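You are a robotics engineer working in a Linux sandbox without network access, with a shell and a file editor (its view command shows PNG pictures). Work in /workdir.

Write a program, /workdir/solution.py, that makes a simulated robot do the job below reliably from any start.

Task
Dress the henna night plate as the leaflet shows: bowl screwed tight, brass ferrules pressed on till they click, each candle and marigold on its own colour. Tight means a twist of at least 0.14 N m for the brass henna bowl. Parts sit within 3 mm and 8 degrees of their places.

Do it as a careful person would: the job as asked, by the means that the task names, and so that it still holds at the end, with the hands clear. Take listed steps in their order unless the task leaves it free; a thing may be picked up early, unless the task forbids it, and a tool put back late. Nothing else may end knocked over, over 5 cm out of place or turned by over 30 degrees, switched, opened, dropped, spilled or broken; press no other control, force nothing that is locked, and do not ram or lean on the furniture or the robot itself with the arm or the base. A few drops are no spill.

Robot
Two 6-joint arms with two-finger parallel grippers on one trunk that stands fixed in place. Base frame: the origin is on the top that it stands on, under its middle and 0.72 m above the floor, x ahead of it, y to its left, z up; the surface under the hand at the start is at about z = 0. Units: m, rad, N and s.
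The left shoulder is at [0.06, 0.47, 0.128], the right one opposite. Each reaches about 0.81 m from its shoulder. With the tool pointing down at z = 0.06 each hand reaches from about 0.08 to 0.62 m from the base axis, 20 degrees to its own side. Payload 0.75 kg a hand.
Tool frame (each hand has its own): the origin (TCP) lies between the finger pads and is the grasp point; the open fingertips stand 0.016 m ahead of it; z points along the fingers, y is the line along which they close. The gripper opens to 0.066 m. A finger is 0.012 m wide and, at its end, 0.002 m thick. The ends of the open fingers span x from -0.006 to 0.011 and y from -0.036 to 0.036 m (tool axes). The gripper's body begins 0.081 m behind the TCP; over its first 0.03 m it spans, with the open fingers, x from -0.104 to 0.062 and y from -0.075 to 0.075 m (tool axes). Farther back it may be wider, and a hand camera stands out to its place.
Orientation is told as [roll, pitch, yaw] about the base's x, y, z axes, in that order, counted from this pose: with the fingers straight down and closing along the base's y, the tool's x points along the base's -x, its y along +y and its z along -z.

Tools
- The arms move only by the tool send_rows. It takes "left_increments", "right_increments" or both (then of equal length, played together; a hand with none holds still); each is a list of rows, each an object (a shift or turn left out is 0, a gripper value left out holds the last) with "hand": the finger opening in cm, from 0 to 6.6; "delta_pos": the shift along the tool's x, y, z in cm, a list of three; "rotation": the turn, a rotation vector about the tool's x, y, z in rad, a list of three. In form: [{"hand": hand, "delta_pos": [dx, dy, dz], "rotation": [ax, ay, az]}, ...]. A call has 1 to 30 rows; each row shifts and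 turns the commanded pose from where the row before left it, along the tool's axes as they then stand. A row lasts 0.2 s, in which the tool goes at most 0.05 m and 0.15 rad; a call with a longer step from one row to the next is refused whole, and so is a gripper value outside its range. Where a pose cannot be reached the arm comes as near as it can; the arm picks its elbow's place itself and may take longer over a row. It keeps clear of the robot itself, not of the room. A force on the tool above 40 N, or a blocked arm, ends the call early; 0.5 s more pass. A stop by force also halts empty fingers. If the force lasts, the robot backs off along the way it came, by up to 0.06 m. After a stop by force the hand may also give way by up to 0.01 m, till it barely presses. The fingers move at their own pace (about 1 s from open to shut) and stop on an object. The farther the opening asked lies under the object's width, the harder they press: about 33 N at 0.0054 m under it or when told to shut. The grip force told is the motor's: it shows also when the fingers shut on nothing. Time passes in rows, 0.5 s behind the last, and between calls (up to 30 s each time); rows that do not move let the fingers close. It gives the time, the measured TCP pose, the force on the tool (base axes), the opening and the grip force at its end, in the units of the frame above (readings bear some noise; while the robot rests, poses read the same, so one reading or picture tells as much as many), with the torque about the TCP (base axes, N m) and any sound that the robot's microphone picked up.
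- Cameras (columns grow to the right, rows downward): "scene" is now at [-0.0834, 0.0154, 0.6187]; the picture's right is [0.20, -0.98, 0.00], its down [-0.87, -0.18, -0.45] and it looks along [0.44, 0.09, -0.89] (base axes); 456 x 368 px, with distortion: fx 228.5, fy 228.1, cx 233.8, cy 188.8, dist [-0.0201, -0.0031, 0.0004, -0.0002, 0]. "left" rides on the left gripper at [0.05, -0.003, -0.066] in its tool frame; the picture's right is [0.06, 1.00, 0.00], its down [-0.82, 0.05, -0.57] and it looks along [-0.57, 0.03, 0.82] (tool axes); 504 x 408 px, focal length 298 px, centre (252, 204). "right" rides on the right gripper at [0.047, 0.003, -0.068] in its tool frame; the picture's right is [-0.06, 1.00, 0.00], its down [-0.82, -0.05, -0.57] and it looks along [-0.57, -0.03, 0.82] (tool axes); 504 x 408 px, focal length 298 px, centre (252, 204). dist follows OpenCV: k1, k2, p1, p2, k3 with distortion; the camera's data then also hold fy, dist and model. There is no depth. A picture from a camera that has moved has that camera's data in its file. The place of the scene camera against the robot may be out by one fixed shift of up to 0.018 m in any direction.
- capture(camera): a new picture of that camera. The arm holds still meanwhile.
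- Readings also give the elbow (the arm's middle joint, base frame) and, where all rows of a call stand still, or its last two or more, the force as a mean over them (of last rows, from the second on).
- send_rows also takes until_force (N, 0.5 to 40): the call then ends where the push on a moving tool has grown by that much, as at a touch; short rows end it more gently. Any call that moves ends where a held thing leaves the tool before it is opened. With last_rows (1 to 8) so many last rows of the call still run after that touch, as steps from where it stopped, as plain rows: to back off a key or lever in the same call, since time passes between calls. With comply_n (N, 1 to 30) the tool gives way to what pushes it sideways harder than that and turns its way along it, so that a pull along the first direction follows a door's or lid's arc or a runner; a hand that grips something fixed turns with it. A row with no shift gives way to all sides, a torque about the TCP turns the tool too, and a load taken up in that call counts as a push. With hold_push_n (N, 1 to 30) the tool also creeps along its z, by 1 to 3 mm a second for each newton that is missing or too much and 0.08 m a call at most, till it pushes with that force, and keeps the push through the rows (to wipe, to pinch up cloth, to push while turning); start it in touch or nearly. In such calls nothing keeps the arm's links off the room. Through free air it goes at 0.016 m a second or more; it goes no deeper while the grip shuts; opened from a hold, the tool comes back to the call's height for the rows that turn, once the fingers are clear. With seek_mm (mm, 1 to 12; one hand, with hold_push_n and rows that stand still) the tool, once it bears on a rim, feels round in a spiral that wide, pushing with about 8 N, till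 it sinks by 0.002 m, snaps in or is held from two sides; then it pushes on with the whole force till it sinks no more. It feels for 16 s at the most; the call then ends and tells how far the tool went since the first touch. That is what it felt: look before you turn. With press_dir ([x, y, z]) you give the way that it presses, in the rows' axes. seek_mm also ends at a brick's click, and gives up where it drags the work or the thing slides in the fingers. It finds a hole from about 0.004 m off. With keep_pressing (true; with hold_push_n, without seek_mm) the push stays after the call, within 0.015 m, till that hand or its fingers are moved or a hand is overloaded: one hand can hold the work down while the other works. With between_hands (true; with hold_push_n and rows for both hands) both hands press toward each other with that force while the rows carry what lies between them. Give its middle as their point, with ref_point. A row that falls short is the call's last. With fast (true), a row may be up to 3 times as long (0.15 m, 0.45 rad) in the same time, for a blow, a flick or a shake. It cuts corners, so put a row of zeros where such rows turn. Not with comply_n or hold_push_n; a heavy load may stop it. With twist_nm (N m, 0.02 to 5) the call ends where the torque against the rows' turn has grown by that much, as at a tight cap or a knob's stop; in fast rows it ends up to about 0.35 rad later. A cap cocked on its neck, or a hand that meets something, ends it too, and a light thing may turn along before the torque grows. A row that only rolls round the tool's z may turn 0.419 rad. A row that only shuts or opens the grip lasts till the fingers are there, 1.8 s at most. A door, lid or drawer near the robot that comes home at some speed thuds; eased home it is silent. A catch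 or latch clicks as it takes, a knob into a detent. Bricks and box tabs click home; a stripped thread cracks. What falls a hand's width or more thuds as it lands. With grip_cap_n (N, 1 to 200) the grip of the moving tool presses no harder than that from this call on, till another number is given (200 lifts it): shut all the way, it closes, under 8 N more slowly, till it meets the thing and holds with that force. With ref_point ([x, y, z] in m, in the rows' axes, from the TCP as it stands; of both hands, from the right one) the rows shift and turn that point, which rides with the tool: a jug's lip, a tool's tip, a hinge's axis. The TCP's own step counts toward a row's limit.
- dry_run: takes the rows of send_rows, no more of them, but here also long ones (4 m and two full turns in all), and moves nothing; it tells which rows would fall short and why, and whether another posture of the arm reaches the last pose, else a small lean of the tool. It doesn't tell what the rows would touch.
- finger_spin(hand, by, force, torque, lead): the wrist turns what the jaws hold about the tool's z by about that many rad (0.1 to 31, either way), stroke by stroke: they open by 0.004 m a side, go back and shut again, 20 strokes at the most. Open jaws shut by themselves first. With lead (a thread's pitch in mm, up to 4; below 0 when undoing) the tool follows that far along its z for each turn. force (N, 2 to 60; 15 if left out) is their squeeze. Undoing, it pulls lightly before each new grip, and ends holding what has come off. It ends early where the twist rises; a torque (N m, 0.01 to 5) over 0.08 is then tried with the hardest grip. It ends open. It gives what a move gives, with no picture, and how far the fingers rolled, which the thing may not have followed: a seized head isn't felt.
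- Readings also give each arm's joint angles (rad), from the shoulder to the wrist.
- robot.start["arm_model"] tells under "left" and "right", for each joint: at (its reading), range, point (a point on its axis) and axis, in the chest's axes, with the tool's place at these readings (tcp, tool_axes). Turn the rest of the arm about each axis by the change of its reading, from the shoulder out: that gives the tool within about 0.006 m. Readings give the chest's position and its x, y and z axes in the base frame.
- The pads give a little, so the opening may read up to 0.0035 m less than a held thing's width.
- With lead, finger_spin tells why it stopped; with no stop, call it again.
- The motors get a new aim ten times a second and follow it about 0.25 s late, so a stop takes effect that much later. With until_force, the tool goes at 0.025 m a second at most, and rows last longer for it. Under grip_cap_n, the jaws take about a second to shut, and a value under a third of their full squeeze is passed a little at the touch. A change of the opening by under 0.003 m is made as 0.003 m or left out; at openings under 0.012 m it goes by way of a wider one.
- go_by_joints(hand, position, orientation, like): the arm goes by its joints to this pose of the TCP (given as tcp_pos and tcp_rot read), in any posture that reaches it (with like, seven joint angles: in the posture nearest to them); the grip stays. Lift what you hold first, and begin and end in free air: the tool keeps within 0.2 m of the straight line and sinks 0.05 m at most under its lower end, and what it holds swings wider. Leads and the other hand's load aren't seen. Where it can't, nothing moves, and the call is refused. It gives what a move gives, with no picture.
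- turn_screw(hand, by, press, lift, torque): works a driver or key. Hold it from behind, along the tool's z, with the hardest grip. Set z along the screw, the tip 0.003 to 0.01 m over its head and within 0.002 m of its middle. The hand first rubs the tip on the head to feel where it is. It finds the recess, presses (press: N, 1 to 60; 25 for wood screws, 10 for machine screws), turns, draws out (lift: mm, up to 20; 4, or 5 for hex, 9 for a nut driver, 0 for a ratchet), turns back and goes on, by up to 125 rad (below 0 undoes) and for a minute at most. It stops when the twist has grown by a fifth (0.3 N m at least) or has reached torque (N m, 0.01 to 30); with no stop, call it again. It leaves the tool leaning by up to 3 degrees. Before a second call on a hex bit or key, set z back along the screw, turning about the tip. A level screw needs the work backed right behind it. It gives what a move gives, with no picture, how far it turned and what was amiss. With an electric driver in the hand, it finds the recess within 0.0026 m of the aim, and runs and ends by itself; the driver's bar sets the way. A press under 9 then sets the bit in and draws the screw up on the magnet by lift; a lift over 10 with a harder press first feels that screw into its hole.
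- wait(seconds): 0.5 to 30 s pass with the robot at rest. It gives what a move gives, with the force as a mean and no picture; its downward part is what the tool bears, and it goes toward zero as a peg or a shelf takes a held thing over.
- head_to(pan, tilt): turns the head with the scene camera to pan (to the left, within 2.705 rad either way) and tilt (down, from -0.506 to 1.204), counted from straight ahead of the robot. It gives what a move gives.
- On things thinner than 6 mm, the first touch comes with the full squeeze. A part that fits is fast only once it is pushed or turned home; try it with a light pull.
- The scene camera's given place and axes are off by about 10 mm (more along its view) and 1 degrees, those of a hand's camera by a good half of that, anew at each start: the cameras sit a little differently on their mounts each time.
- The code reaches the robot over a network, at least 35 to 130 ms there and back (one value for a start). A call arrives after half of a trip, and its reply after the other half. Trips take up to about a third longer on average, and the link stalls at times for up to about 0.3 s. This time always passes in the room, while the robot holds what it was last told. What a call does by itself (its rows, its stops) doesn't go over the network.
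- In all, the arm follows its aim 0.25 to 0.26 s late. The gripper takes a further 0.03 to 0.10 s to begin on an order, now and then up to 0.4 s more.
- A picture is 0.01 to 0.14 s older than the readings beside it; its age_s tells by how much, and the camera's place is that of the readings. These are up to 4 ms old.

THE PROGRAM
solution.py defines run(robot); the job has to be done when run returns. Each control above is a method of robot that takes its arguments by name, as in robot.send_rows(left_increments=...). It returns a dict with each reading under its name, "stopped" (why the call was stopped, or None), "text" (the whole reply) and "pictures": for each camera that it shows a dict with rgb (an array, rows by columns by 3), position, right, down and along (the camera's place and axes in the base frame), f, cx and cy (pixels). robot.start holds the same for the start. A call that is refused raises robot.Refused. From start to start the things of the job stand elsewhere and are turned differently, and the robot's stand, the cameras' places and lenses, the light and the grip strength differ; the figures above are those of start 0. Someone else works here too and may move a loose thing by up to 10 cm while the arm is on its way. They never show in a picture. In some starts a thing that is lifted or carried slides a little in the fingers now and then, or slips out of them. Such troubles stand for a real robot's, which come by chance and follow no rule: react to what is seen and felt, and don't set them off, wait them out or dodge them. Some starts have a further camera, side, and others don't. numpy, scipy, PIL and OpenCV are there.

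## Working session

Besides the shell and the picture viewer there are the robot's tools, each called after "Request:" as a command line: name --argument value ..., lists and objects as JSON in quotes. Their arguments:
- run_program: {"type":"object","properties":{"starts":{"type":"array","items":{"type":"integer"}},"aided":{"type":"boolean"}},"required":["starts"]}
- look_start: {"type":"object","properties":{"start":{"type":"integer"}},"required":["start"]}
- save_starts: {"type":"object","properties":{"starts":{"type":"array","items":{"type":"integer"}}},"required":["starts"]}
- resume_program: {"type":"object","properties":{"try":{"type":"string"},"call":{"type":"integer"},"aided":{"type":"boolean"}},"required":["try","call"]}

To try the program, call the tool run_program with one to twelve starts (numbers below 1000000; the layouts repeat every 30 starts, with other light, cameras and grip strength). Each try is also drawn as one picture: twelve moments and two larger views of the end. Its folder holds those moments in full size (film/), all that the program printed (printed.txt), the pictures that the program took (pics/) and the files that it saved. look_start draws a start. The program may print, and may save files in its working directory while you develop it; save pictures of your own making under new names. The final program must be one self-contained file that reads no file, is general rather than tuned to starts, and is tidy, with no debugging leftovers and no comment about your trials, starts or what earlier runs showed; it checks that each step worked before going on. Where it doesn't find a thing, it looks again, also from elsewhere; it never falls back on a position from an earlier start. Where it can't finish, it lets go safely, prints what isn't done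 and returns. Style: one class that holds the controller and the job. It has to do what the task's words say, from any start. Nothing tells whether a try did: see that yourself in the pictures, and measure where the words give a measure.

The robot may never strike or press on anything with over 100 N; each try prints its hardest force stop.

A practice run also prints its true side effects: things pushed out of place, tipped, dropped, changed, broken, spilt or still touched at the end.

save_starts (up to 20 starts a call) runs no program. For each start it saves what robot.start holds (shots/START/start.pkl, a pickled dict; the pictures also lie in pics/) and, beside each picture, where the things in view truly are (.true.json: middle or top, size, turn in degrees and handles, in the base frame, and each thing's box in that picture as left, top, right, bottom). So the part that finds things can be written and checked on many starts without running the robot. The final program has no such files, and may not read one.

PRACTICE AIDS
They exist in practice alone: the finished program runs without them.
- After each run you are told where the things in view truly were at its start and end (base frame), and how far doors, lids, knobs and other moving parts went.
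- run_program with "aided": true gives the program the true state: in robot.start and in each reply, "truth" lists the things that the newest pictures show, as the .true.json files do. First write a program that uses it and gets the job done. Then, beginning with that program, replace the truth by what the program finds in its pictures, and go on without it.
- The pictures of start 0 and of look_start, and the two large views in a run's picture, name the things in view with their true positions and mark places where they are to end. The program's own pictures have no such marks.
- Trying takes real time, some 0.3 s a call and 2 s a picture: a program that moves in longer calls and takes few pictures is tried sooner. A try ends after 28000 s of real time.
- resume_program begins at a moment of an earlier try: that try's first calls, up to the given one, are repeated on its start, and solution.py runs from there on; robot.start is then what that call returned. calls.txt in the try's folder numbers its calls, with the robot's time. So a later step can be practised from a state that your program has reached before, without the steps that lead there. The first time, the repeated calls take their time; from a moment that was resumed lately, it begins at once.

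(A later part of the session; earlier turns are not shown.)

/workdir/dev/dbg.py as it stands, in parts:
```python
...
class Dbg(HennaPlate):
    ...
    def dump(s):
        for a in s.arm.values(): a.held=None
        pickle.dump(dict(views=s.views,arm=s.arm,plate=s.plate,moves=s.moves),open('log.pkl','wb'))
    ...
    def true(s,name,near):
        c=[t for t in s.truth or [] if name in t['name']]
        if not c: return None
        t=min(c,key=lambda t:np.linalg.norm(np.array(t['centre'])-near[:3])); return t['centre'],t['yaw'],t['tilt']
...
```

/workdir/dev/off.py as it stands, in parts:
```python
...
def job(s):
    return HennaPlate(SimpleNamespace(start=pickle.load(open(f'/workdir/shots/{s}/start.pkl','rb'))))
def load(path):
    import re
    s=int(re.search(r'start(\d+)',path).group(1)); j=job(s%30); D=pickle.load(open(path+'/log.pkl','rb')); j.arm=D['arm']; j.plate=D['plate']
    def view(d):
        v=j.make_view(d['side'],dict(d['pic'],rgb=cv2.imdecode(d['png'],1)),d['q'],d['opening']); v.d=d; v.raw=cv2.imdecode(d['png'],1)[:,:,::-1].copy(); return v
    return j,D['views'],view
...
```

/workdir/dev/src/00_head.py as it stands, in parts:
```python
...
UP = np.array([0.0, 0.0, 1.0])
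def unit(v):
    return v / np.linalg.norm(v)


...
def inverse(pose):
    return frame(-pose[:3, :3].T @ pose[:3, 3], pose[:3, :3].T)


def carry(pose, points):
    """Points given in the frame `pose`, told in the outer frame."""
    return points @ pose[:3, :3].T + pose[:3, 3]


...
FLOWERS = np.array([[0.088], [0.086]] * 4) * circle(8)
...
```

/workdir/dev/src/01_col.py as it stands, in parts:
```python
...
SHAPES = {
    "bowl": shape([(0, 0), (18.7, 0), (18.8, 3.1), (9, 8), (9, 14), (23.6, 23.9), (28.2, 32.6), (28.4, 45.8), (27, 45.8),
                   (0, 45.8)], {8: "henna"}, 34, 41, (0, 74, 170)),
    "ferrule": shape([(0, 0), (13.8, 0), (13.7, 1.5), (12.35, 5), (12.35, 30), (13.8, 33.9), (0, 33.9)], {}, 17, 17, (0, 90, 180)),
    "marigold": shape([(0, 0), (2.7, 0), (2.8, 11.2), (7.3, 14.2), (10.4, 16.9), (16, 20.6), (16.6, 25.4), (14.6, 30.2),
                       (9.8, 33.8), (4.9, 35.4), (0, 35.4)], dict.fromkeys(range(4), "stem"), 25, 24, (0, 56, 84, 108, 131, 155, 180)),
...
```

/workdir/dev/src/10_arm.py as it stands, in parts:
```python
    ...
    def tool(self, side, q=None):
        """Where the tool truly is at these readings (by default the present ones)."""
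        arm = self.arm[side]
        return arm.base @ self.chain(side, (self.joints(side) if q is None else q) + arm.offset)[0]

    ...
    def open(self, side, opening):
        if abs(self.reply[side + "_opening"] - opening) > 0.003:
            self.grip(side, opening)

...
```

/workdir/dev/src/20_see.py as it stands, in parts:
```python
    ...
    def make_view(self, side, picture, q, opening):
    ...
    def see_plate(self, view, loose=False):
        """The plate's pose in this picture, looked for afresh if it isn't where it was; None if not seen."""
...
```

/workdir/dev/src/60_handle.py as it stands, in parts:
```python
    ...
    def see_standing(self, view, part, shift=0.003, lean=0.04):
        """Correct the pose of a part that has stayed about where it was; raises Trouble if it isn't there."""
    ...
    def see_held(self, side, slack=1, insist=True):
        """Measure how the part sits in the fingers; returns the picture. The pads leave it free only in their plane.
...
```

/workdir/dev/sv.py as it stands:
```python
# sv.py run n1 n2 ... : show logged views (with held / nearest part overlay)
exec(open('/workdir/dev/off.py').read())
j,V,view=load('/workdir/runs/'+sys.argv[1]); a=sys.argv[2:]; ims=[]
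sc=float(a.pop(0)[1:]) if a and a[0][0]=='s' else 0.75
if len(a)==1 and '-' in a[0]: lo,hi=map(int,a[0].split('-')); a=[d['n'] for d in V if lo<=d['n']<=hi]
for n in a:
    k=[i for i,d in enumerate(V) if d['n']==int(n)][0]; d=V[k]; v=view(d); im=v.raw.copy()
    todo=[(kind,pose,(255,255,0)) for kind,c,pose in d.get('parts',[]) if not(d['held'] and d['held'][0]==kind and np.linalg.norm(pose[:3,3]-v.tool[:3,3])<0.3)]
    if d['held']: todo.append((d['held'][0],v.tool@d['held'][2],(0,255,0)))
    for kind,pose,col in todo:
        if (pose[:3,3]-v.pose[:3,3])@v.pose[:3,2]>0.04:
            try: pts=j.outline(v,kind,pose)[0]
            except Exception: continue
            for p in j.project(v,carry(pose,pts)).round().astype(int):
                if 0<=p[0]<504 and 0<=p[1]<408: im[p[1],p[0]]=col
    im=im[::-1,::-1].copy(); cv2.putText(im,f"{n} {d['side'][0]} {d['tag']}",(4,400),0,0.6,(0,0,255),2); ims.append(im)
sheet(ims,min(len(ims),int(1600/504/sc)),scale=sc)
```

```bash
cd /workdir && grep -h "inspect candle" runs/032_start21/dbg.txt | cut -c1-170; grep -E "held candle|standing candle|sunk" runs/032_start21/dbg.txt | sed -n 8,40p | cut -c1-130; python3 dev/sv.py 032_start21 s0.75 753 763 767 780 817 820 841 844
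```

```text
#611 t956 inspect candle green [ 0.4448 -0.1984  0.0386] -> [ 0.4442 -0.1968  0.0398] [0.0056 0.0036 1.    ] q 0.58 ([0.445, -0.195, 0.039], -180.0, 0)
#646 t994 inspect candle green [ 0.4443 -0.2564  0.0399] -> [ 0.4437 -0.2563  0.0403] [ 0.0018 -0.0067  1.    ] q 0.63 ([0.445, -0.255, 0.039], -180.0, 0)
#675 t1031 inspect candle red [ 0.3837 -0.1974  0.0381] -> [ 0.3844 -0.1958  0.0396] [0.0072 0.0004 1.    ] q 0.73 ([0.385, -0.195, 0.039], -180.0, 0)
#706 t1066 inspect candle red [ 0.3832 -0.257   0.039 ] -> [ 0.384  -0.256   0.0399] [0.0001 0.0008 1.    ] q 0.74 ([0.385, -0.255, 0.039], -180.0, 0)
#795 t1187 inspect candle red [ 0.1154 -0.1151  0.0418] -> [ 0.1117 -0.1139  0.0093] [ 0.86    0.5103 -0.0009] q 0.45 ([0.095, -0.126, 0.009], 121.0, 90)
#817 t1233 inspect candle red [0.1007 0.1361 0.0492] -> [0.1017 0.1378 0.0456] [0.0072 0.0053 1.    ] q 0.65 ([0.1, 0.137, 0.039], 34.0, 180)
#849 t1274 inspect candle red [0.3225 0.0762 0.0643] -> [0.3236 0.0754 0.0644] [-0.0283  0.0242  0.9993] q 0.57 ([0.322, 0.075, 0.058], 57.0, 176)
#881 t1307 inspect candle red [0.3243 0.0763 0.0657] -> [0.3246 0.0752 0.0638] [-0.024   0.0193  0.9995] q 0.50 ([0.323, 0.075, 0.058], 55.0, 176)
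#915 t1340 inspect candle red [0.3261 0.0732 0.066 ] -> [0.327  0.0721 0.0641] [-0.0034 -0.0092  1.    ] q 0.50 ([0.325, 0.072, 0.058], 53.0, 180)
#944 t1370 inspect candle red [0.3243 0.0751 0.0653] -> [0.3242 0.0739 0.0649] [-0.0375  0.032   0.9988] q 0.54 ([0.324, 0.074, 0.058], 39.0, 176)
#977 t1403 inspect candle red [0.327  0.0718 0.0661] -> [0.3282 0.0701 0.0643] [ 0.0116 -0.0365  0.9993] q 0.52 ([0.326, 0.071, 0.058], 36.0, 177)
#1006 t1433 inspect candle red [0.3263 0.0729 0.064 ] -> [0.3281 0.0709 0.0636] [-0.007  -0.0143  0.9999] q 0.52 ([0.326, 0.071, 0.058], 40.0, 180)
#526 t830 sunk rel [ 2.3  0.8 17.7] [-5.8 -0.4] F [-0.8, 0.3, 8.6] 
#540 t840 sunk rel [-4.3  0.4  2.3] [ 3.8 -0.7] F [-2.4, -0.2, 5.7] 
#586 t929 sunk rel [ 0.5  1.5 16.3] [1.3 1.1] F [-3.1, 5.2, 6.9] 
#603 t942 sunk rel [-2.2 -2.4 -3.9] [-0.2  0.6] F [-4.9, 4.5, 4.7] 
#614 t960 standing candle [-0.5 -1.1  1.5] [-0.0007 -0.0023  1.    ] q 0.65 col 0.81 low 0.0013
#620 t967 held candle [ 4.6  0.1 10.6] [-0.314 -0.013 -0.949] q 0.89 op 0.0167
#622 t972 held candle [5.5 0.1 9.3] [-0.297 -0.013 -0.955] q 0.90 op 0.0167
#624 t973 held candle [ 4.9  0.1 10.1] [-0.308 -0.012 -0.951] q 0.91 op 0.0167
#638 t984 held candle [ 4.7  0.2 11.1] [-0.361 -0.012 -0.932] q 0.89 op 0.0167
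#638 t984 sunk rel [-0.7  2.6 16.1] [ 0.6 -3.1] F [0.1, -1.5, 11.1] 
#641 t987 standing candle [-0.   0.2  1.1] [ 0.0043 -0.055   0.9985] q 0.69 col 0.90 low 0.0201
#649 t998 standing candle [-1.  -0.9  1.2] [-0.0024 -0.0081  1.    ] q 0.69 col 0.86 low 0.0014
#653 t1004 held candle [3.8 0.2 7.8] [-0.305 -0.004 -0.952] q 0.88 op 0.0167
#656 t1011 held candle [3.6 0.2 8.1] [-0.309 -0.008 -0.951] q 0.84 op 0.0167
#658 t1012 held candle [3.2 0.2 8.6] [-0.314 -0.009 -0.949] q 0.82 op 0.0167
#667 t1019 held candle [3.1 0.1 9.5] [-0.379 -0.004 -0.926] q 0.89 op 0.0167
#667 t1019 sunk rel [ 1.6  3.  15. ] [-1.5 -3.3] F [-0.2, 2.1, 8.4] 
#670 t1022 standing candle [-0.4 -0.7  0.1] [0.0016 0.003  1.    ] q 0.63 col 0.89 low 0.0190
#678 t1035 standing candle [-0.9 -1.6  1.6] [-0.0021 -0.0013  1.    ] q 0.79 col 0.89 low 0.0012
#683 t1041 held candle [3.6 0.1 8.7] [-0.304  0.009 -0.953] q 0.84 op 0.0167
#685 t1046 held candle [4.4 0.1 7.7] [-0.291  0.008 -0.957] q 0.89 op 0.0167
#688 t1048 held candle [4.2 0.1 7.9] [-0.293  0.008 -0.956] q 0.91 op 0.0167
#698 t1055 held candle [3.4 0.1 9.4] [-0.354  0.007 -0.935] q 0.87 op 0.0167
#698 t1055 sunk rel [-0.6  2.8 16. ] [ 0.4 -3.4] F [0.3, -1.0, 11.0] 
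#701 t1059 standing candle [ 0.1 -1.9  1.8] [ 0.0044 -0.0118  0.9999] q 0.70 col 0.91 low 0.0209
#709 t1074 standing candle [-0.   0.1  3.3] [0.0011 0.0013 1.    ] q 0.86 col 0.91 low 0.0031
#715 t1080 held candle [ 2.4  0.1 10.8] [ 0.355 -0.003 -0.935] q 0.93 op 0.0167
#717 t1086 held candle [ 1.9  0.2 12.4] [ 0.311 -0.003 -0.95 ] q 0.89 op 0.0167
#719 t1087 held candle [ 2.4  0.2 10.9] [ 0.347 -0.001 -0.938] q 0.91 op 0.0167
#727 t1093 held candle [ 2.9  0.2 10.2] [ 0.377 -0.002 -0.926] q 0.93 op 0.0167
#727 t1093 sunk rel [-1.9 -0.1 36.6] [ 0.7 -1.4] F [3.1, 5.3, 11.6] 
#730 t1095 held candle [ 2.8  0.2 10.4] [ 0.38  -0.003 -0.925] q 0.73 op 0.0167
#734 t1098 held candle [ 4.2 -0.  10.3] [ 0.334  0.014 -0.942] q 0.85 op 0.0167
```

View /workdir/dev/a.png

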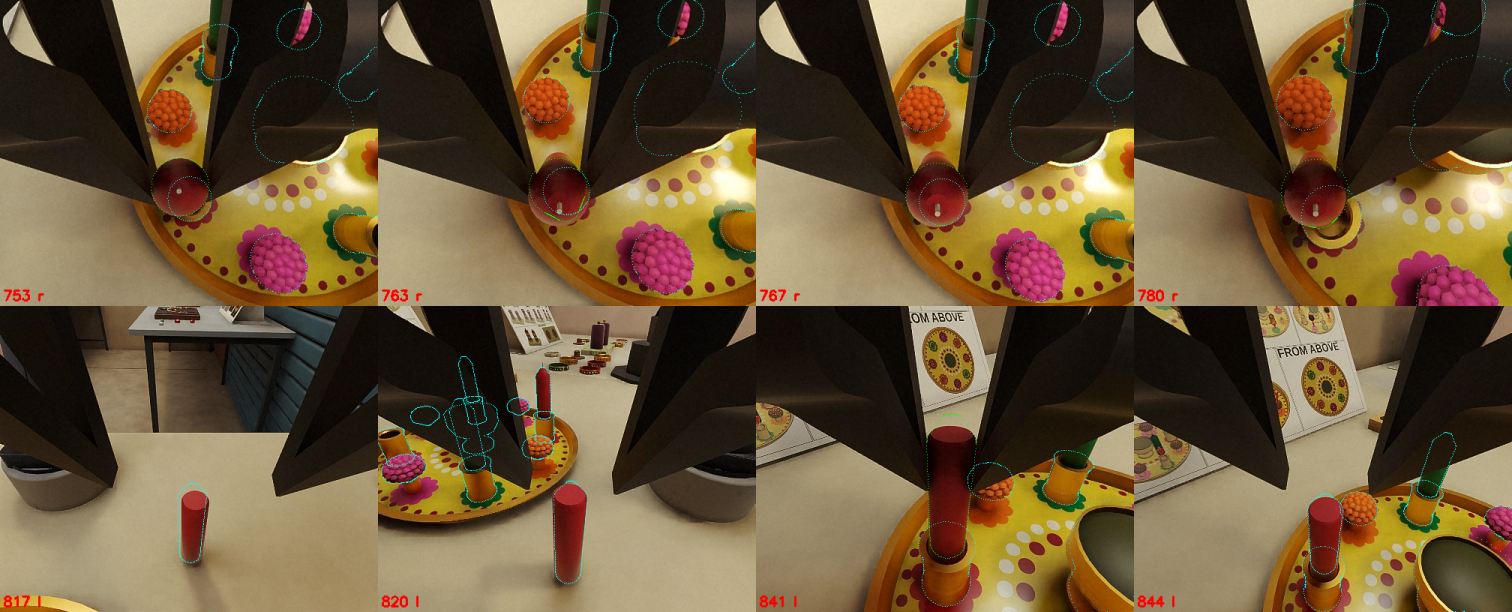

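```bash
cd /workdir && cat > dev/t27.py <<'E'
# collect pick sequences
exec(open('/workdir/dev/off.py').read())
import re,os
os.makedirs('/workdir/dev/seq',exist_ok=True)
for f in sorted(glob.glob('/workdir/runs/029*/dbg.txt')+glob.glob('/workdir/runs/03[02-9]*/dbg.txt')):
    run=f.split('/')[-2]
    if os.path.exists('/workdir/dev/seq/%s.pkl'%run): continue
    D=pickle.load(open(f[:-8]+'/log.pkl','rb')); V=D['views']; M=D['moves']; txt=open(f).read()
    shuts=[int(x) for x in re.findall(r'#(\d+) t\d+ shut ',txt)]; seqs=[]
    sunk={int(x) for x in re.findall(r'#(\d+) t\d+ sunk ',txt)}
    for n in shuts:
        k=max(i for i,d in enumerate(V) if d['n']<n); held=[]
        for d in V[k+1:]:
            if not d['held']: break
            d['sunk']=d['n'] in sunk; held.append(d)
        if not held: continue
        mv=[m for m in M if m['n']>n][0]
        seqs.append(dict(n=n,stand=V[k],q=mv['q0'],held=held))
    pickle.dump(dict(arm=D['arm'],seqs=seqs),open('/workdir/dev/seq/%s.pkl'%run,'wb'))
    print(run,len(seqs))
E
python3 dev/t27.py | tr '\n' ' '
cat > dev/t28.py <<'E'
# logged in-hand estimates vs truth; first-try rates
exec(open('/workdir/dev/off.py').read())
import re,collections
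tries=collections.defaultdict(list)
for f in sorted(glob.glob('/workdir/runs/029*/dbg.txt')+glob.glob('/workdir/runs/03[02-9]*/dbg.txt')):
    cur=None
    for l in open(f):
        m=re.search(r"plan (\w+) \w+ \('(\w+)', (?:np.int64\()?(-?\d+)",l)
        if m: cur=[m[1],int(m[3]),0,0]; 
        if cur and ' sunk ' in l:
            cur[2]+=1
            if cur[2]==1: tries[cur[0],cur[1]].append(cur)
        if cur and ' seek rel' in l: cur[3]+=1
for k in sorted(tries): print(k,len(tries[k]),'tries',collections.Counter(c[2] for c in tries[k]).most_common(),'seeks',sum(c[3]>0 for c in tries[k]))
E
python3 dev/t28.py
```

```text
029_start0 25 029_start2 20 029_start5 21 029_start6 18 029_start7 19 029_start9 20 030_start10 18 030_start11 20 030_start12 17 030_start13 19 030_start14 20 030_start15 18 030_start16 21 030_start8 20 032_start17 22 032_start18 20 032_start19 20 032_start20 22 032_start21 26 032_start22 20 032_start23 18 032_start24 8 ('bowl', 0) 22 tries [(1, 22)] seeks 9
('candle', -20) 2 tries [(1, 1), (6, 1)] seeks 1
('candle', 20) 71 tries [(1, 58), (2, 7), (3, 5), (4, 1)] seeks 7
('candle', 30) 14 tries [(1, 9), (2, 4), (3, 1)] seeks 1
('candle', 40) 3 tries [(2, 1), (6, 1), (1, 1)] seeks 1
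('candle', 50) 3 tries [(1, 2), (2, 1)] seeks 0
('ferrule', 0) 3 tries [(1, 3)] seeks 1
('ferrule', 10) 2 tries [(1, 1), (2, 1)] seeks 0
('ferrule', 20) 79 tries [(1, 75), (2, 4)] seeks 45
('ferrule', 30) 6 tries [(1, 6)] seeks 3
('marigold', -40) 2 tries [(3, 1), (2, 1)] seeks 0
('marigold', 20) 1 tries [(5, 1)] seeks 0
('marigold', 30) 74 tries [(1, 62), (2, 12)] seeks 3
('marigold', 40) 6 tries [(1, 5), (2, 1)] seeks 1
('marigold', 50) 1 tries [(2, 1)] seeks 0
```

```bash
cd /workdir && cat > dev/t29.py <<'E'
# replay pick sequences; error of the in-hand estimate against the truth.  t29.py kinds [patch.py] [-v]
exec(open('/workdir/dev/off.py').read())
import collections,multiprocessing as mp
cv2.setNumThreads(1)
kinds=sys.argv[1].split(',')
for a in sys.argv[2:]:
    if a.endswith('.py'): exec(open(a).read())
NAME={'bowl':'bowl','ferrule':'ferrule','marigold':'marigold','candle':'candle'}
def things(d,kind): return [t for t in d['truth'] if (t['name']=='candle' if kind=='candle' else kind in t['name'])]
def one(f):
    S=pickle.load(open(f,'rb')); j=job(0); j.arm=S['arm']; j.say=lambda *a:None; out=[]; run=f.split('/')[-1][:-4]
    def view(d):
        v=j.make_view(d['side'],dict(d['pic'],rgb=cv2.imdecode(d['png'],1)),d['q'],d['opening']); return v
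    for s in S['seqs']:
        kind,col,_=s['held'][0]['held']
        if kind not in kinds: continue
        d=s['stand']; side=d['side']; j.plate=d['plate']; tool=j.tool(side,s['q']); j.arm[side].held=None
        pose=min((p for k,c,p in d['parts'] if k==kind),key=lambda p:np.linalg.norm(carry(p,SHAPES[kind].grip*UP)-tool[:3,3]))
        j.blocks=[np.array([0.415,pose[1,3],0])] if kind=='candle' and abs(pose[0,3]-0.415)<0.04 and pose[1,3]<-0.08 and pose[2,2]>0.99 else []
        part=SimpleNamespace(kind=kind,colour=col,pose=pose,place=None,in_hand=None,seen=None)
        try: j.see_standing(view(d),part)
        except Trouble: continue
        part.in_hand=inverse(tool)@part.pose; part.in_hand[1,3]-=carry(part.in_hand,SHAPES[kind].grip*UP)[1]; j.arm[side].held=part
        for i,d in enumerate(s['held']):
            v=view(d); j.plate=d['plate']; j.look=lambda s:v; old=part.in_hand
            try: j.see_held(side,4 if i==0 else 1,insist=False)
            except Trouble: break
            pl=j.see_plate(v); pl=j.plate if pl is None else pl
            rel=inverse(pl)@part.pose; mid=carry(rel,SHAPES[kind].length/2*UP)
            tp=things(d,'plate'); tt=things(d,kind)
            if rel[2,2]<0.95 or not tp or not tt or np.linalg.norm(FLOWERS[:,:2]-mid[:2],axis=1).min()>0.02 and kind!='bowl' or np.hypot(*mid[:2])>0.12: continue
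            m=carry(pl,mid); t=min(tt,key=lambda t:np.linalg.norm(t['centre']-m)+0)
            if np.linalg.norm(t['centre']-m)>0.03: continue
            ray=unit(m-v.pose[:3,3]); h=unit(ray*[1,1,0])
            e=(m-pl[:3,3])-(np.array(t['centre'])-np.r_[tp[0]['centre'][:2],0.004])
            out.append((run,d['n'],kind,col,d['sunk'],1000*e[2],1000*e@h,1000*e@np.cross(UP,h),np.degrees(np.arccos(min(rel[2,2],1))),t['tilt'],getattr(part,'info','')))
    return out
with mp.Pool(2) as p: R=sum(p.map(one,sorted(glob.glob('/workdir/dev/seq/*.pkl')),1),[])
pickle.dump(R,open('/workdir/dev/R.pkl','wb'))
G=collections.defaultdict(list)
for r in R: G[r[2],r[3],r[4]].append(r)
for k in sorted(G):
    E=np.array([r[5:8]+(r[8]-r[9],) for r in G[k]])
    print(k,len(E),'median z,ray,side,tilt',np.median(E,0).round(1),'sd',E.std(0).round(2),'|z|>2: %.2f >3: %.2f  |ray|>2: %.2f  |tilt|>3: %.2f'%((abs(E[:,0])>2).mean(),(abs(E[:,0])>3).mean(),(abs(E[:,1])>2).mean(),(abs(E[:,3])>3).mean()))
if '-v' in sys.argv:
    for r in R:
        if abs(r[5])>2.5 or abs(r[6])>2.5 or abs(r[8]-r[9])>3.5: print(*[('%.1f'%x if isinstance(x,float) else x) for x in r])
E
time python3 dev/t29.py marigold,candle,ferrule
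```

```text
('candle', 'green', False) 115 median z,ray,side,tilt [ 1.  -1.8  0.  -1.5] sd [0.95 0.95 0.67 1.4 ] |z|>2: 0.16 >3: 0.00  |ray|>2: 0.38  |tilt|>3: 0.08
('candle', 'green', True) 67 median z,ray,side,tilt [ 0.6 -1.9 -0.   0.1] sd [1.8  0.86 0.62 2.16] |z|>2: 0.13 >3: 0.10  |ray|>2: 0.43  |tilt|>3: 0.19
('candle', 'red', False) 118 median z,ray,side,tilt [ 1.4 -1.9  0.1 -1.9] sd [ 2.79  1.07  1.04 64.49] |z|>2: 0.35 >3: 0.22  |ray|>2: 0.42  |tilt|>3: 0.29
('candle', 'red', True) 63 median z,ray,side,tilt [ 1.  -2.   0.  -0.1] sd [ 1.55  1.49  0.82 52.64] |z|>2: 0.27 >3: 0.16  |ray|>2: 0.49  |tilt|>3: 0.22
('ferrule', 'brass', False) 188 median z,ray,side,tilt [ 0.3 -0.7 -0.   0.3] sd [0.51 0.58 0.74 0.91] |z|>2: 0.01 >3: 0.01  |ray|>2: 0.02  |tilt|>3: 0.01
('ferrule', 'brass', True) 95 median z,ray,side,tilt [ 0.4 -0.5 -0.1 -0.1] sd [0.7  0.58 0.76 1.21] |z|>2: 0.05 >3: 0.02  |ray|>2: 0.03  |tilt|>3: 0.02
('marigold', 'orange', False) 99 median z,ray,side,tilt [ 0.4 -0.1  0.1 -0.2] sd [0.88 1.25 0.66 2.59] |z|>2: 0.03 >3: 0.02  |ray|>2: 0.06  |tilt|>3: 0.09
('marigold', 'orange', True) 54 median z,ray,side,tilt [ 0.5 -0.3  0.1  0.4] sd [1.44 2.27 0.64 3.12] |z|>2: 0.13 >3: 0.06  |ray|>2: 0.24  |tilt|>3: 0.11
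('marigold', 'pink', False) 97 median z,ray,side,tilt [ 0.3  0.  -0.1 -0.1] sd [0.44 0.59 0.62 0.79] |z|>2: 0.00 >3: 0.00  |ray|>2: 0.00  |tilt|>3: 0.00
('marigold', 'pink', True) 51 median z,ray,side,tilt [ 0.3  0.  -0.2  0.4] sd [0.58 1.35 0.71 2.32] |z|>2: 0.00 >3: 0.00  |ray|>2: 0.16  |tilt|>3: 0.16
real	3m21.361s
user	6m17.896s
sys	0m9.000s
```

```bash
cd /workdir && python3 - <<'E'
import json,glob
f=sorted(glob.glob('/workdir/shots/3/pics/*scene*.true.json'))[0]
T=json.load(open(f)); T=T if isinstance(T,list) else T['things']
seen=set()
for t in T:
    if t['name'] not in seen: seen.add(t['name']); print(t)
E
python3 - <<'E'
import pickle,numpy as np
R=pickle.load(open('/workdir/dev/R.pkl','rb'))
import collections
G=collections.defaultdict(list)
for r in R:
    if r[2]=='candle' and not r[4]: G[r[0]].append(r[5:8])
for k,v in G.items(): print(k,len(v),np.median(v,0).round(1),np.std(v,0).round(1))
E
```

```text
{'name': 'henna night plate', 'centre': [0.245, 0.022, 0.011], 'size': [0.248, 0.248, 0.021], 'yaw': 173.0, 'tilt': 0, 'foot_top_z': [0.0, 0.021], 'box': [196, 170, 282, 246]}
{'name': 'candle', 'centre': [0.385, -0.195, 0.039], 'size': [0.018, 0.018, 0.078], 'yaw': 180.0, 'tilt': 0, 'foot_top_z': [0.0, 0.078], 'box': [308, 159, 319, 174]}
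{'name': 'plastic marigold', 'centre': [0.247, 0.361, 0.018], 'size': [0.034, 0.034, 0.036], 'yaw': -114.0, 'tilt': 0, 'foot_top_z': [0.0, 0.036], 'box': [119, 185, 132, 197]}
{'name': 'brass henna bowl', 'centre': [0.379, 0.374, 0.025], 'size': [0.057, 0.057, 0.049], 'yaw': -44.0, 'tilt': 0, 'foot_top_z': [0.0, 0.049], 'box': [124, 145, 144, 166]}
{'name': 'candle ferrule', 'centre': [0.475, -0.356, 0.013], 'size': [0.027, 0.027, 0.034], 'yaw': 28.0, 'tilt': 91, 'foot_top_z': [0.0, 0.027], 'box': [349, 149, 363, 161]}
{'name': 'leaflet', 'centre': [0.609, 0.054, 0.133], 'size': [0.42, 0.193, 0.265], 'yaw': -94.0, 'tilt': 0, 'foot_top_z': [0.0, 0.265], 'box': [176, 35, 308, 147]}
{'name': 'lac bangle', 'centre': [0.32, -0.445, 0.006], 'size': [0.062, 0.062, 0.012], 'yaw': -90.0, 'tilt': 0, 'foot_top_z': [0.0, 0.012], 'box': [382, 189, 405, 208]}
029_start0 8 [ 0.5 -1.2  0.4] [0.3 0.4 0.2]
029_start2 13 [ 1.2 -2.3 -0.3] [0.7 0.8 0.4]
029_start5 8 [ 1.  -2.2  0.1] [0.6 0.6 0.4]
029_start6 8 [ 1.1 -1.6  0.1] [0.9 0.5 0.2]
029_start7 11 [ 1.1 -1.5  0.5] [0.3 1.2 0.8]
029_start9 15 [ 0.9 -2.1 -0.2] [0.9 0.9 0.5]
030_start10 10 [ 1.8 -1.8  0.3] [1.  1.2 0.3]
030_start11 11 [ 0.8 -1.6  0.1] [1.4 1.2 0.5]
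030_start12 10 [ 1.  -1.9  0.1] [0.7 1.  0.6]
030_start13 9 [ 2.2 -2.  -0. ] [0.6 0.7 0.6]
030_start14 9 [ 0.8 -1.1 -0.3] [0.8 0.7 0.2]
030_start15 11 [ 1.7 -2.2 -0.4] [0.7 0.9 0.3]
030_start16 9 [ 0.1 -0.5  0.1] [0.5 0.7 0.7]
030_start8 8 [ 1.3 -1.9  0.5] [1.4 1.4 0.4]
032_start17 9 [ 1.1 -1.4  0.1] [0.4 0.9 0.3]
032_start18 9 [ 1.6 -2.3  0.4] [0.8 0.2 0.4]
032_start19 16 [ 0.1 -1.7 -0. ] [0.9 0.5 0.5]
032_start20 8 [ 0.8 -2.   0. ] [0.8 0.3 0.3]
032_start21 33 [ 7.  -2.   0.1] [3.  1.1 1.8]
032_start22 10 [ 1.7 -2.2 -0.2] [0.3 0.7 0.6]
032_start23 8 [-0.  -0.2  0.7] [0.4 0.9 0.4]
```

```bash
cd /workdir && wc -l dev/src/*.py && cat dev/src/00_head.py dev/src/01_col.py dev/src/02_geo.py dev/src/09_class.py
```

```text
   127 dev/src/00_head.py
    44 dev/src/01_col.py
    46 dev/src/02_geo.py
    19 dev/src/09_class.py
   199 dev/src/10_arm.py
   195 dev/src/20_see.py
   159 dev/src/22_part.py
   138 dev/src/24_find.py
   142 dev/src/30_room.py
    46 dev/src/40_ready.py
    84 dev/src/44_survey.py
    58 dev/src/46_locate.py
   125 dev/src/50_plan.py
   124 dev/src/60_handle.py
   247 dev/src/70_fit.py
   118 dev/src/80_job.py
  1871 total
"""Dress the henna night plate: bowl, ferrules, marigolds and candles, in the leaflet's order."""
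import re
from contextlib import suppress
from itertools import product
from types import SimpleNamespace

import cv2
import numpy as np
from scipy.spatial.transform import Rotation

SIDES = ("left", "right")
OTHER = {"left": "right", "right": "left"}
UP = np.array([0.0, 0.0, 1.0])


def unit(v):
    return v / np.linalg.norm(v)


def turn(vector):
    """Rotation matrix of a rotation vector."""
    return cv2.Rodrigues(np.asarray(vector, float))[0]


def turn_of(matrix):
    """Rotation vector of a rotation matrix."""
    return Rotation.from_matrix(matrix).as_rotvec()


def rx(a):
    c, s = np.cos(a), np.sin(a)
    return np.array([[1, 0, 0], [0, c, -s], [0, s, c]])


def ry(a):
    c, s = np.cos(a), np.sin(a)
    return np.array([[c, 0, s], [0, 1, 0], [-s, 0, c]])


def rz(a):
    c, s = np.cos(a), np.sin(a)
    return np.array([[c, -s, 0], [s, c, 0], [0, 0, 1]])


def frame(position, axes=None):
    """A pose as a 4 x 4 matrix."""
    pose = np.eye(4)
    pose[:3, 3] = position
    if axes is not None:
        pose[:3, :3] = axes
    return pose


def inverse(pose):
    return frame(-pose[:3, :3].T @ pose[:3, 3], pose[:3, :3].T)


def carry(pose, points):
    """Points given in the frame `pose`, told in the outer frame."""
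    return points @ pose[:3, :3].T + pose[:3, 3]


def nudged(pose, change):
    """The pose shifted by change[:3] and turned by change[3:], both in its own axes."""
    return pose @ frame(change[:3], turn(change[3:]))


def shifted(pose, shift):
    return frame(pose[:3, 3] + shift, pose[:3, :3])


def circle(count, start=0.0):
    """Points of the unit circle in the plane z = 0."""
    angles = start + np.arange(count) * 2 * np.pi / count
    return np.stack([np.cos(angles), np.sin(angles), 0 * angles], -1)


RING = circle(32)


def fit(residuals, spread, rounds=4, soft=None):
    """Gauss-Newton about zero. `spread` is each unknown's prior; residuals beyond `soft` count less."""
    spread = np.asarray(spread, float)
    z = np.zeros(len(spread))
    for _ in range(rounds):
        r = residuals(z * spread)
        slope = np.array([(residuals((z + d) * spread) - r) * 1e4 for d in 1e-4 * np.eye(len(z))]).T
        weighted = slope.T if soft is None else slope.T / (1 + (r / soft) ** 2)
        z -= np.linalg.solve(weighted @ slope + np.eye(len(z)), weighted @ r + z)
    return z * spread


def tool_axes(yaw, lean=0.0):
    """Fingers down, then swung by `lean` towards the heading `yaw`; the camera trails."""
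    return rz(yaw) @ ry(-lean) @ DOWN


# The arms: waist, shoulder, elbow, forearm roll, wrist, tool roll.
DOWN = np.diag([-1.0, 1.0, -1.0])
AHEAD = ry(-np.pi / 2) @ DOWN
SHOULDER = {"left": np.array([0.06, 0.47, 0.128]), "right": np.array([0.06, -0.47, 0.128])}
HANDED = {"left": -1.0, "right": 1.0}
UPPER_ARM, FOREARM, HAND = np.array([0.05955, 0.0, 0.3]), 0.3, 0.2
JOINT_LOW = np.array([-2.9, -1.7, 0.42, -2.9, 0.2, -2.95])
JOINT_HIGH = np.array([2.9, 1.15, 3.0, 2.9, 2.12, 2.95])
# A joint rests short of its command: it sags under its load, and friction holds it back either way.
SAG = np.array([0.0, 0.0026, 0.0028, 0.02, 0.015, 0.0])
STICK = np.array([0.0035, 0.002, 0.002, 0.004, 0.0055, 0.0045])
STICK_PER_LOAD = np.array([0.0, 0.0016, 0.0025, 0.0, 0.0, 0.0])

# The plate, in its own frame: the origin is the middle of its painted face.
FACE_HEIGHT, PLATE_RADIUS, RIM_HEIGHT = 0.004, 0.124, 0.021
RIM = ((0.111, 0.0), (0.126, -0.004), (0.126, 0.018), (0.119, 0.018))
MOUTH_HEIGHT = {"marigold": 0.017, "candle": 0.034}
FLOWERS = np.array([[0.088], [0.086]] * 4) * circle(8)
FLOWER_COLOURS = ("orange", "red", "pink", "green") * 2
# Rings of painted dots: their middles, their radius, the channel that shows them, dark or bright.
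DOT_RINGS = ((0.041 * circle(16), 0.0046, 1, -1), (0.052 * circle(24), 0.0048, 2, 1), (0.109 * circle(48), 0.0027, 1, -1))
DOTS = np.concatenate([ring for ring, *_ in DOT_RINGS])


class Trouble(Exception):
    """A step that did not work."""


class NoWay(Trouble):
    """A pose that the arm can't get to."""


# Hue from and to (degrees), least saturation and greatest brightness, with the table top counted as white.
HUES = {"yellow": (44, 75, 0.45, 999), "green": (95, 190, 0.28, 999), "pink": (285, 338, 0.3, 999),
        "red": (339, 371, 0.5, 999), "orange": (9, 29, 0.6, 999), "brass": (26, 50, 0.6, 999), "henna": (48, 95, 0.15, 120),
        "stem": (66, 175, 0.25, 170)}
ALIKE = {"pink": ("pink",), "red": ("red",), "orange": ("orange",), "brass": ("orange",), "green": ("green",),
         "stem": ("green",), "henna": ()}


def shape(profile, painted, heart, grip, rests):
    """A turned part: its (radius, height) outline in mm from the foot up, the pieces that are not of its own
    colour, the heights of its bulk and of the grip on it, and the tilts (degrees) at which it comes to rest."""
    profile = np.array(profile) / 1000
    return SimpleNamespace(profile=profile, painted=painted, heart=heart / 1000, grip=grip / 1000,
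                           rests=np.radians(rests),
                           length=profile[-1, 1], radius=profile[:, 0].max())


SHAPES = {
    "bowl": shape([(0, 0), (18.7, 0), (18.8, 3.1), (9, 8), (9, 14), (23.6, 23.9), (28.2, 32.6), (28.4, 45.8), (27, 45.8),
                   (0, 45.8)], {8: "henna"}, 34, 41, (0, 74, 170)),
    "ferrule": shape([(0, 0), (13.8, 0), (13.7, 1.5), (12.35, 5), (12.35, 30), (13.8, 33.9), (0, 33.9)], {}, 17, 17, (0, 90, 180)),
    "marigold": shape([(0, 0), (2.7, 0), (2.8, 11.2), (7.3, 14.2), (10.4, 16.9), (16, 20.6), (16.6, 25.4), (14.6, 30.2),
                       (9.8, 33.8), (4.9, 35.4), (0, 35.4)], dict.fromkeys(range(4), "stem"), 25, 24, (0, 56, 84, 108, 131, 155, 180)),
    "candle": shape([(0, 0), (8.7, 0), (8.7, 69.7), (3.1, 78.3), (0, 78.3)], {}, 40, 55, (0, 90)),
}
BOWL_RIM = 0.0265 * circle(80) + 0.0458 * UP
PART_BALLS = {"bowl": [(0, 0, 8, 10)] + [(*(15 * p[:2]), 37, 15) for p in circle(8)] + [(*(14 * p[:2]), 4, 6) for p in circle(6)],
              "ferrule": [(0, 0, 17, 13)] + [(*(7.5 * p[:2]), z, 7.5) for p in circle(6) for z in (6, 28)],
              "marigold": [(0, 0, 3, 3.5), (0, 0, 10, 4)] + [(*(7 * p[:2]), 25, 10.5) for p in circle(6)],
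              "candle": [(0, 0, z, 9.5) for z in (8, 20, 32, 44, 56, 68, 76)]}
PARTS = (("bowl", "brass", 1), ("ferrule", "brass", 4), ("marigold", "pink", 2), ("marigold", "orange", 2),
         ("candle", "green", 2), ("candle", "red", 2))

# The leaflet leans back from its front edge; its printed plates (to the left, up the sheet, two radii) mark it.
LEAFLET_LEAN, LEAFLET_SIZE = 0.49, (0.42, 0.305)
PRINTS = np.array([(152, 195, 45, 32), (-49, 191, 45, 32), (-149, 191, 45, 32), (152, 47, 45, 32), (25, 64, 69, 48),
                   (-126, 69, 52, 52)]) / 1000
BLOCK_SIZE, BLOCK_HEIGHT = 0.1, 0.02
CELL = 0.004
TABLE = np.stack(np.meshgrid(np.arange(-0.08, 0.72, CELL), np.arange(-0.52, 0.64, CELL), [0.0], indexing="ij"), -1)[:, :, 0]
SURE = {"bowl": 0.16, "ferrule": 0.2, "marigold": 0.27, "candle": 0.25}
TRIES = {"bowl": 2, "ferrule": 3, "marigold": 12, "candle": 2}

# The hand as balls (x, y, z, radius) in the tool's frame; a finger's y counts from its pad.
OPEN = 0.066
FINGER = np.array([[x + s * half, y, z, radius] for s in (-1, 1) for x, half, y, z, radius in (
    (0.004, 0.003, 0.0012, 0.0125, 0.003), (0.003, 0.004, 0.004, 0.003, 0.0045), (0.002, 0.006, 0.007, -0.008, 0.0065),
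    (0.001, 0.009, 0.01, -0.023, 0.009), (0.0, 0.014, 0.017, -0.047, 0.014))])
FINGER_CORNERS = np.array([[x, y, z] for xs, ys, z in (((-0.001, 0.0085), (0, 0.002), 0.0155), ((-0.027, 0.027), (0.003, 0.03), -0.045),
                                                      ((-0.02, 0.02), (0.003, 0.03), -0.068)) for x in xs for y in ys])
GRIPPER = np.array([[x, y, -0.087, 0.017] for x in (-0.008, 0.008) for y in (-0.063, -0.032, 0, 0.032, 0.063)]
                   + [[x, y, z, 0.016] for x, z in ((-0.101, -0.112), (-0.075, -0.122)) for y in (-0.011, 0.011)]
                   + [[0.05, 0, -0.084, 0.013], [-0.015, 0, -0.12, 0.033], [-0.008, 0, -0.16, 0.035]])

# The robot's mast and arm bases, the walls, and the neighbouring work place on the right.
MAST = np.array([[0.02 - 0.25 * z, 0.0, z, 0.028] for z in np.arange(0.09, 0.5, 0.03)])
FIXED_RINGS = [(0.0, 0.0, 0.0, 0.05, 0.07), (0.06, 0.47, 0.0, 0.11, 0.16), (0.06, -0.47, 0.0, 0.11, 0.16)]
FIXED_BOXES = [(frame([1.25, 0.0, 0.0]), np.array([0.5, 2, 2])), (frame([0.0, 1.16, 0.0]), np.array([2, 0.5, 2])),
               (frame([0.5, -1.09, 0.0]), np.array([0.33, 0.5, 0.13])), (frame([0.7, -1.0, 0.0], ry(0.49)), np.array([0.18, 0.5, 0.4]))]
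# Until the table has been surveyed, the hands stay out of where things may stand.
UNSURVEYED = {"table": (frame([0.3, 0.0, 0.0]), np.array([0.6, 1.0, 0.085])),
              "leaflet": (frame([0.71, 0.08, 0.0], ry(0.35)), np.array([0.2, 0.36, 0.36]))}

# Grips. An angle is the tool's lean against the part's axis; the costs weigh against one more regrip.
ANGLES = np.arange(-170, 181, 10)
PINCH = {"bowl": (0.001, 0, 0.007), "ferrule": (0.003, 0, 0.007), "marigold": (0.003, 0, 0.006), "candle": (0.003, 0, 0.01)}
SPANS = {"bowl": (OPEN,), "ferrule": (0.042, 0.034), "marigold": (0.048, 0.04), "candle": (0.034, 0.026)}
FITTING = {"bowl": {0: 0.0},
           "ferrule": {-20: 0.4, -10: 0.2, 0: 0.0, 10: 0.0, 20: 0.1, 30: 0.4},
           "marigold": {-40: 1.2, 0: 0.8, 10: 0.5, 20: 0.2, 30: 0.0, 40: 0.1, 50: 0.3},
           "candle": {-40: 0.8, -20: 0.4, 0: 0.2, 10: 0.1, 20: 0.0, 30: 0.1, 40: 0.3, 50: 0.7}}
LYING = {"bowl": 74, "ferrule": 90, "marigold": 84, "candle": 90}
WIDTH = {"bowl": 0.051, "ferrule": 0.02, "marigold": 0.024, "candle": 0.012}
SQUEEZE = {"bowl": 200, "ferrule": 200, "marigold": 15, "candle": 20}
SLIPS = [(swing, 0) for swing in (0, -0.1, 0.1, -0.2, 0.2, -0.33, 0.33)] + [(0, slide) for slide in (-0.004, 0.004, -0.008)]
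HELD = {"bowl": 0.3, "ferrule": 0.22, "marigold": 0.22, "candle": 0.22}

# The places on the plate in the leaflet's order, and the heights of a part's foot as it meets its place and rests in it.
PLACES = [SimpleNamespace(kind=kind, colour=colour, at=at) for kind, colour, at in (
    [("bowl", "brass", np.zeros(3))] + [("ferrule", "brass", at) for at in FLOWERS[1::2]]
    + [(kind, FLOWER_COLOURS[i], FLOWERS[i]) for kind, first in (("marigold", 0), ("candle", 1)) for i in range(first, 8, 2)])]
ENTRY = {"bowl": 0.0137, "ferrule": 0.0105, "marigold": 0.017, "candle": 0.034}
BOTTOM = {"bowl": 0.0042, "ferrule": 0.0013, "marigold": 0.002, "candle": 0.015}
# How widely (mm) a part feels round for its place in each try; the easily swung ones first try without.
SEEKS = {"bowl": (4,) * 4, "ferrule": (4,) * 4, "marigold": (0, 0, 2, 0, 3, 3), "candle": (0, 0, 3, 0, 4, 4)}
BOWL_IN_HAND, FINGERTIPS = frame(0.05 * UP, DOWN), frame([0.0025, 0, 0.016], DOWN)
STROKE, TIGHT, FIRM = 2.7, 0.33, 0.21
PATIENCE = 7


class HennaPlate:
    """The controller of both arms and the job they do."""

    def __init__(self, robot):
        self.robot = robot
        self.reply = robot.start
        self.arm = {}
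        for side in SIDES:
            picture = robot.start["pictures"][side]
            axes = Rotation.from_matrix(np.array([picture["right"], picture["down"], picture["along"]]).T)
            mount = inverse(self.chain(side, self.joints(side))[0]) @ frame(picture["position"], axes.as_matrix())
            self.arm[side] = SimpleNamespace(command=self.joints(side), lead=np.zeros((2, 6)), offset=np.zeros(6),
                                             base=np.eye(4), mount=mount, told_mount=mount, white=None, held=None)
        self.plate = self.leaflet = self.last = None
        self.parts, self.blocks = [], []
        self.boxes = dict(UNSURVEYED)
        self.random = np.random.default_rng(0)
```

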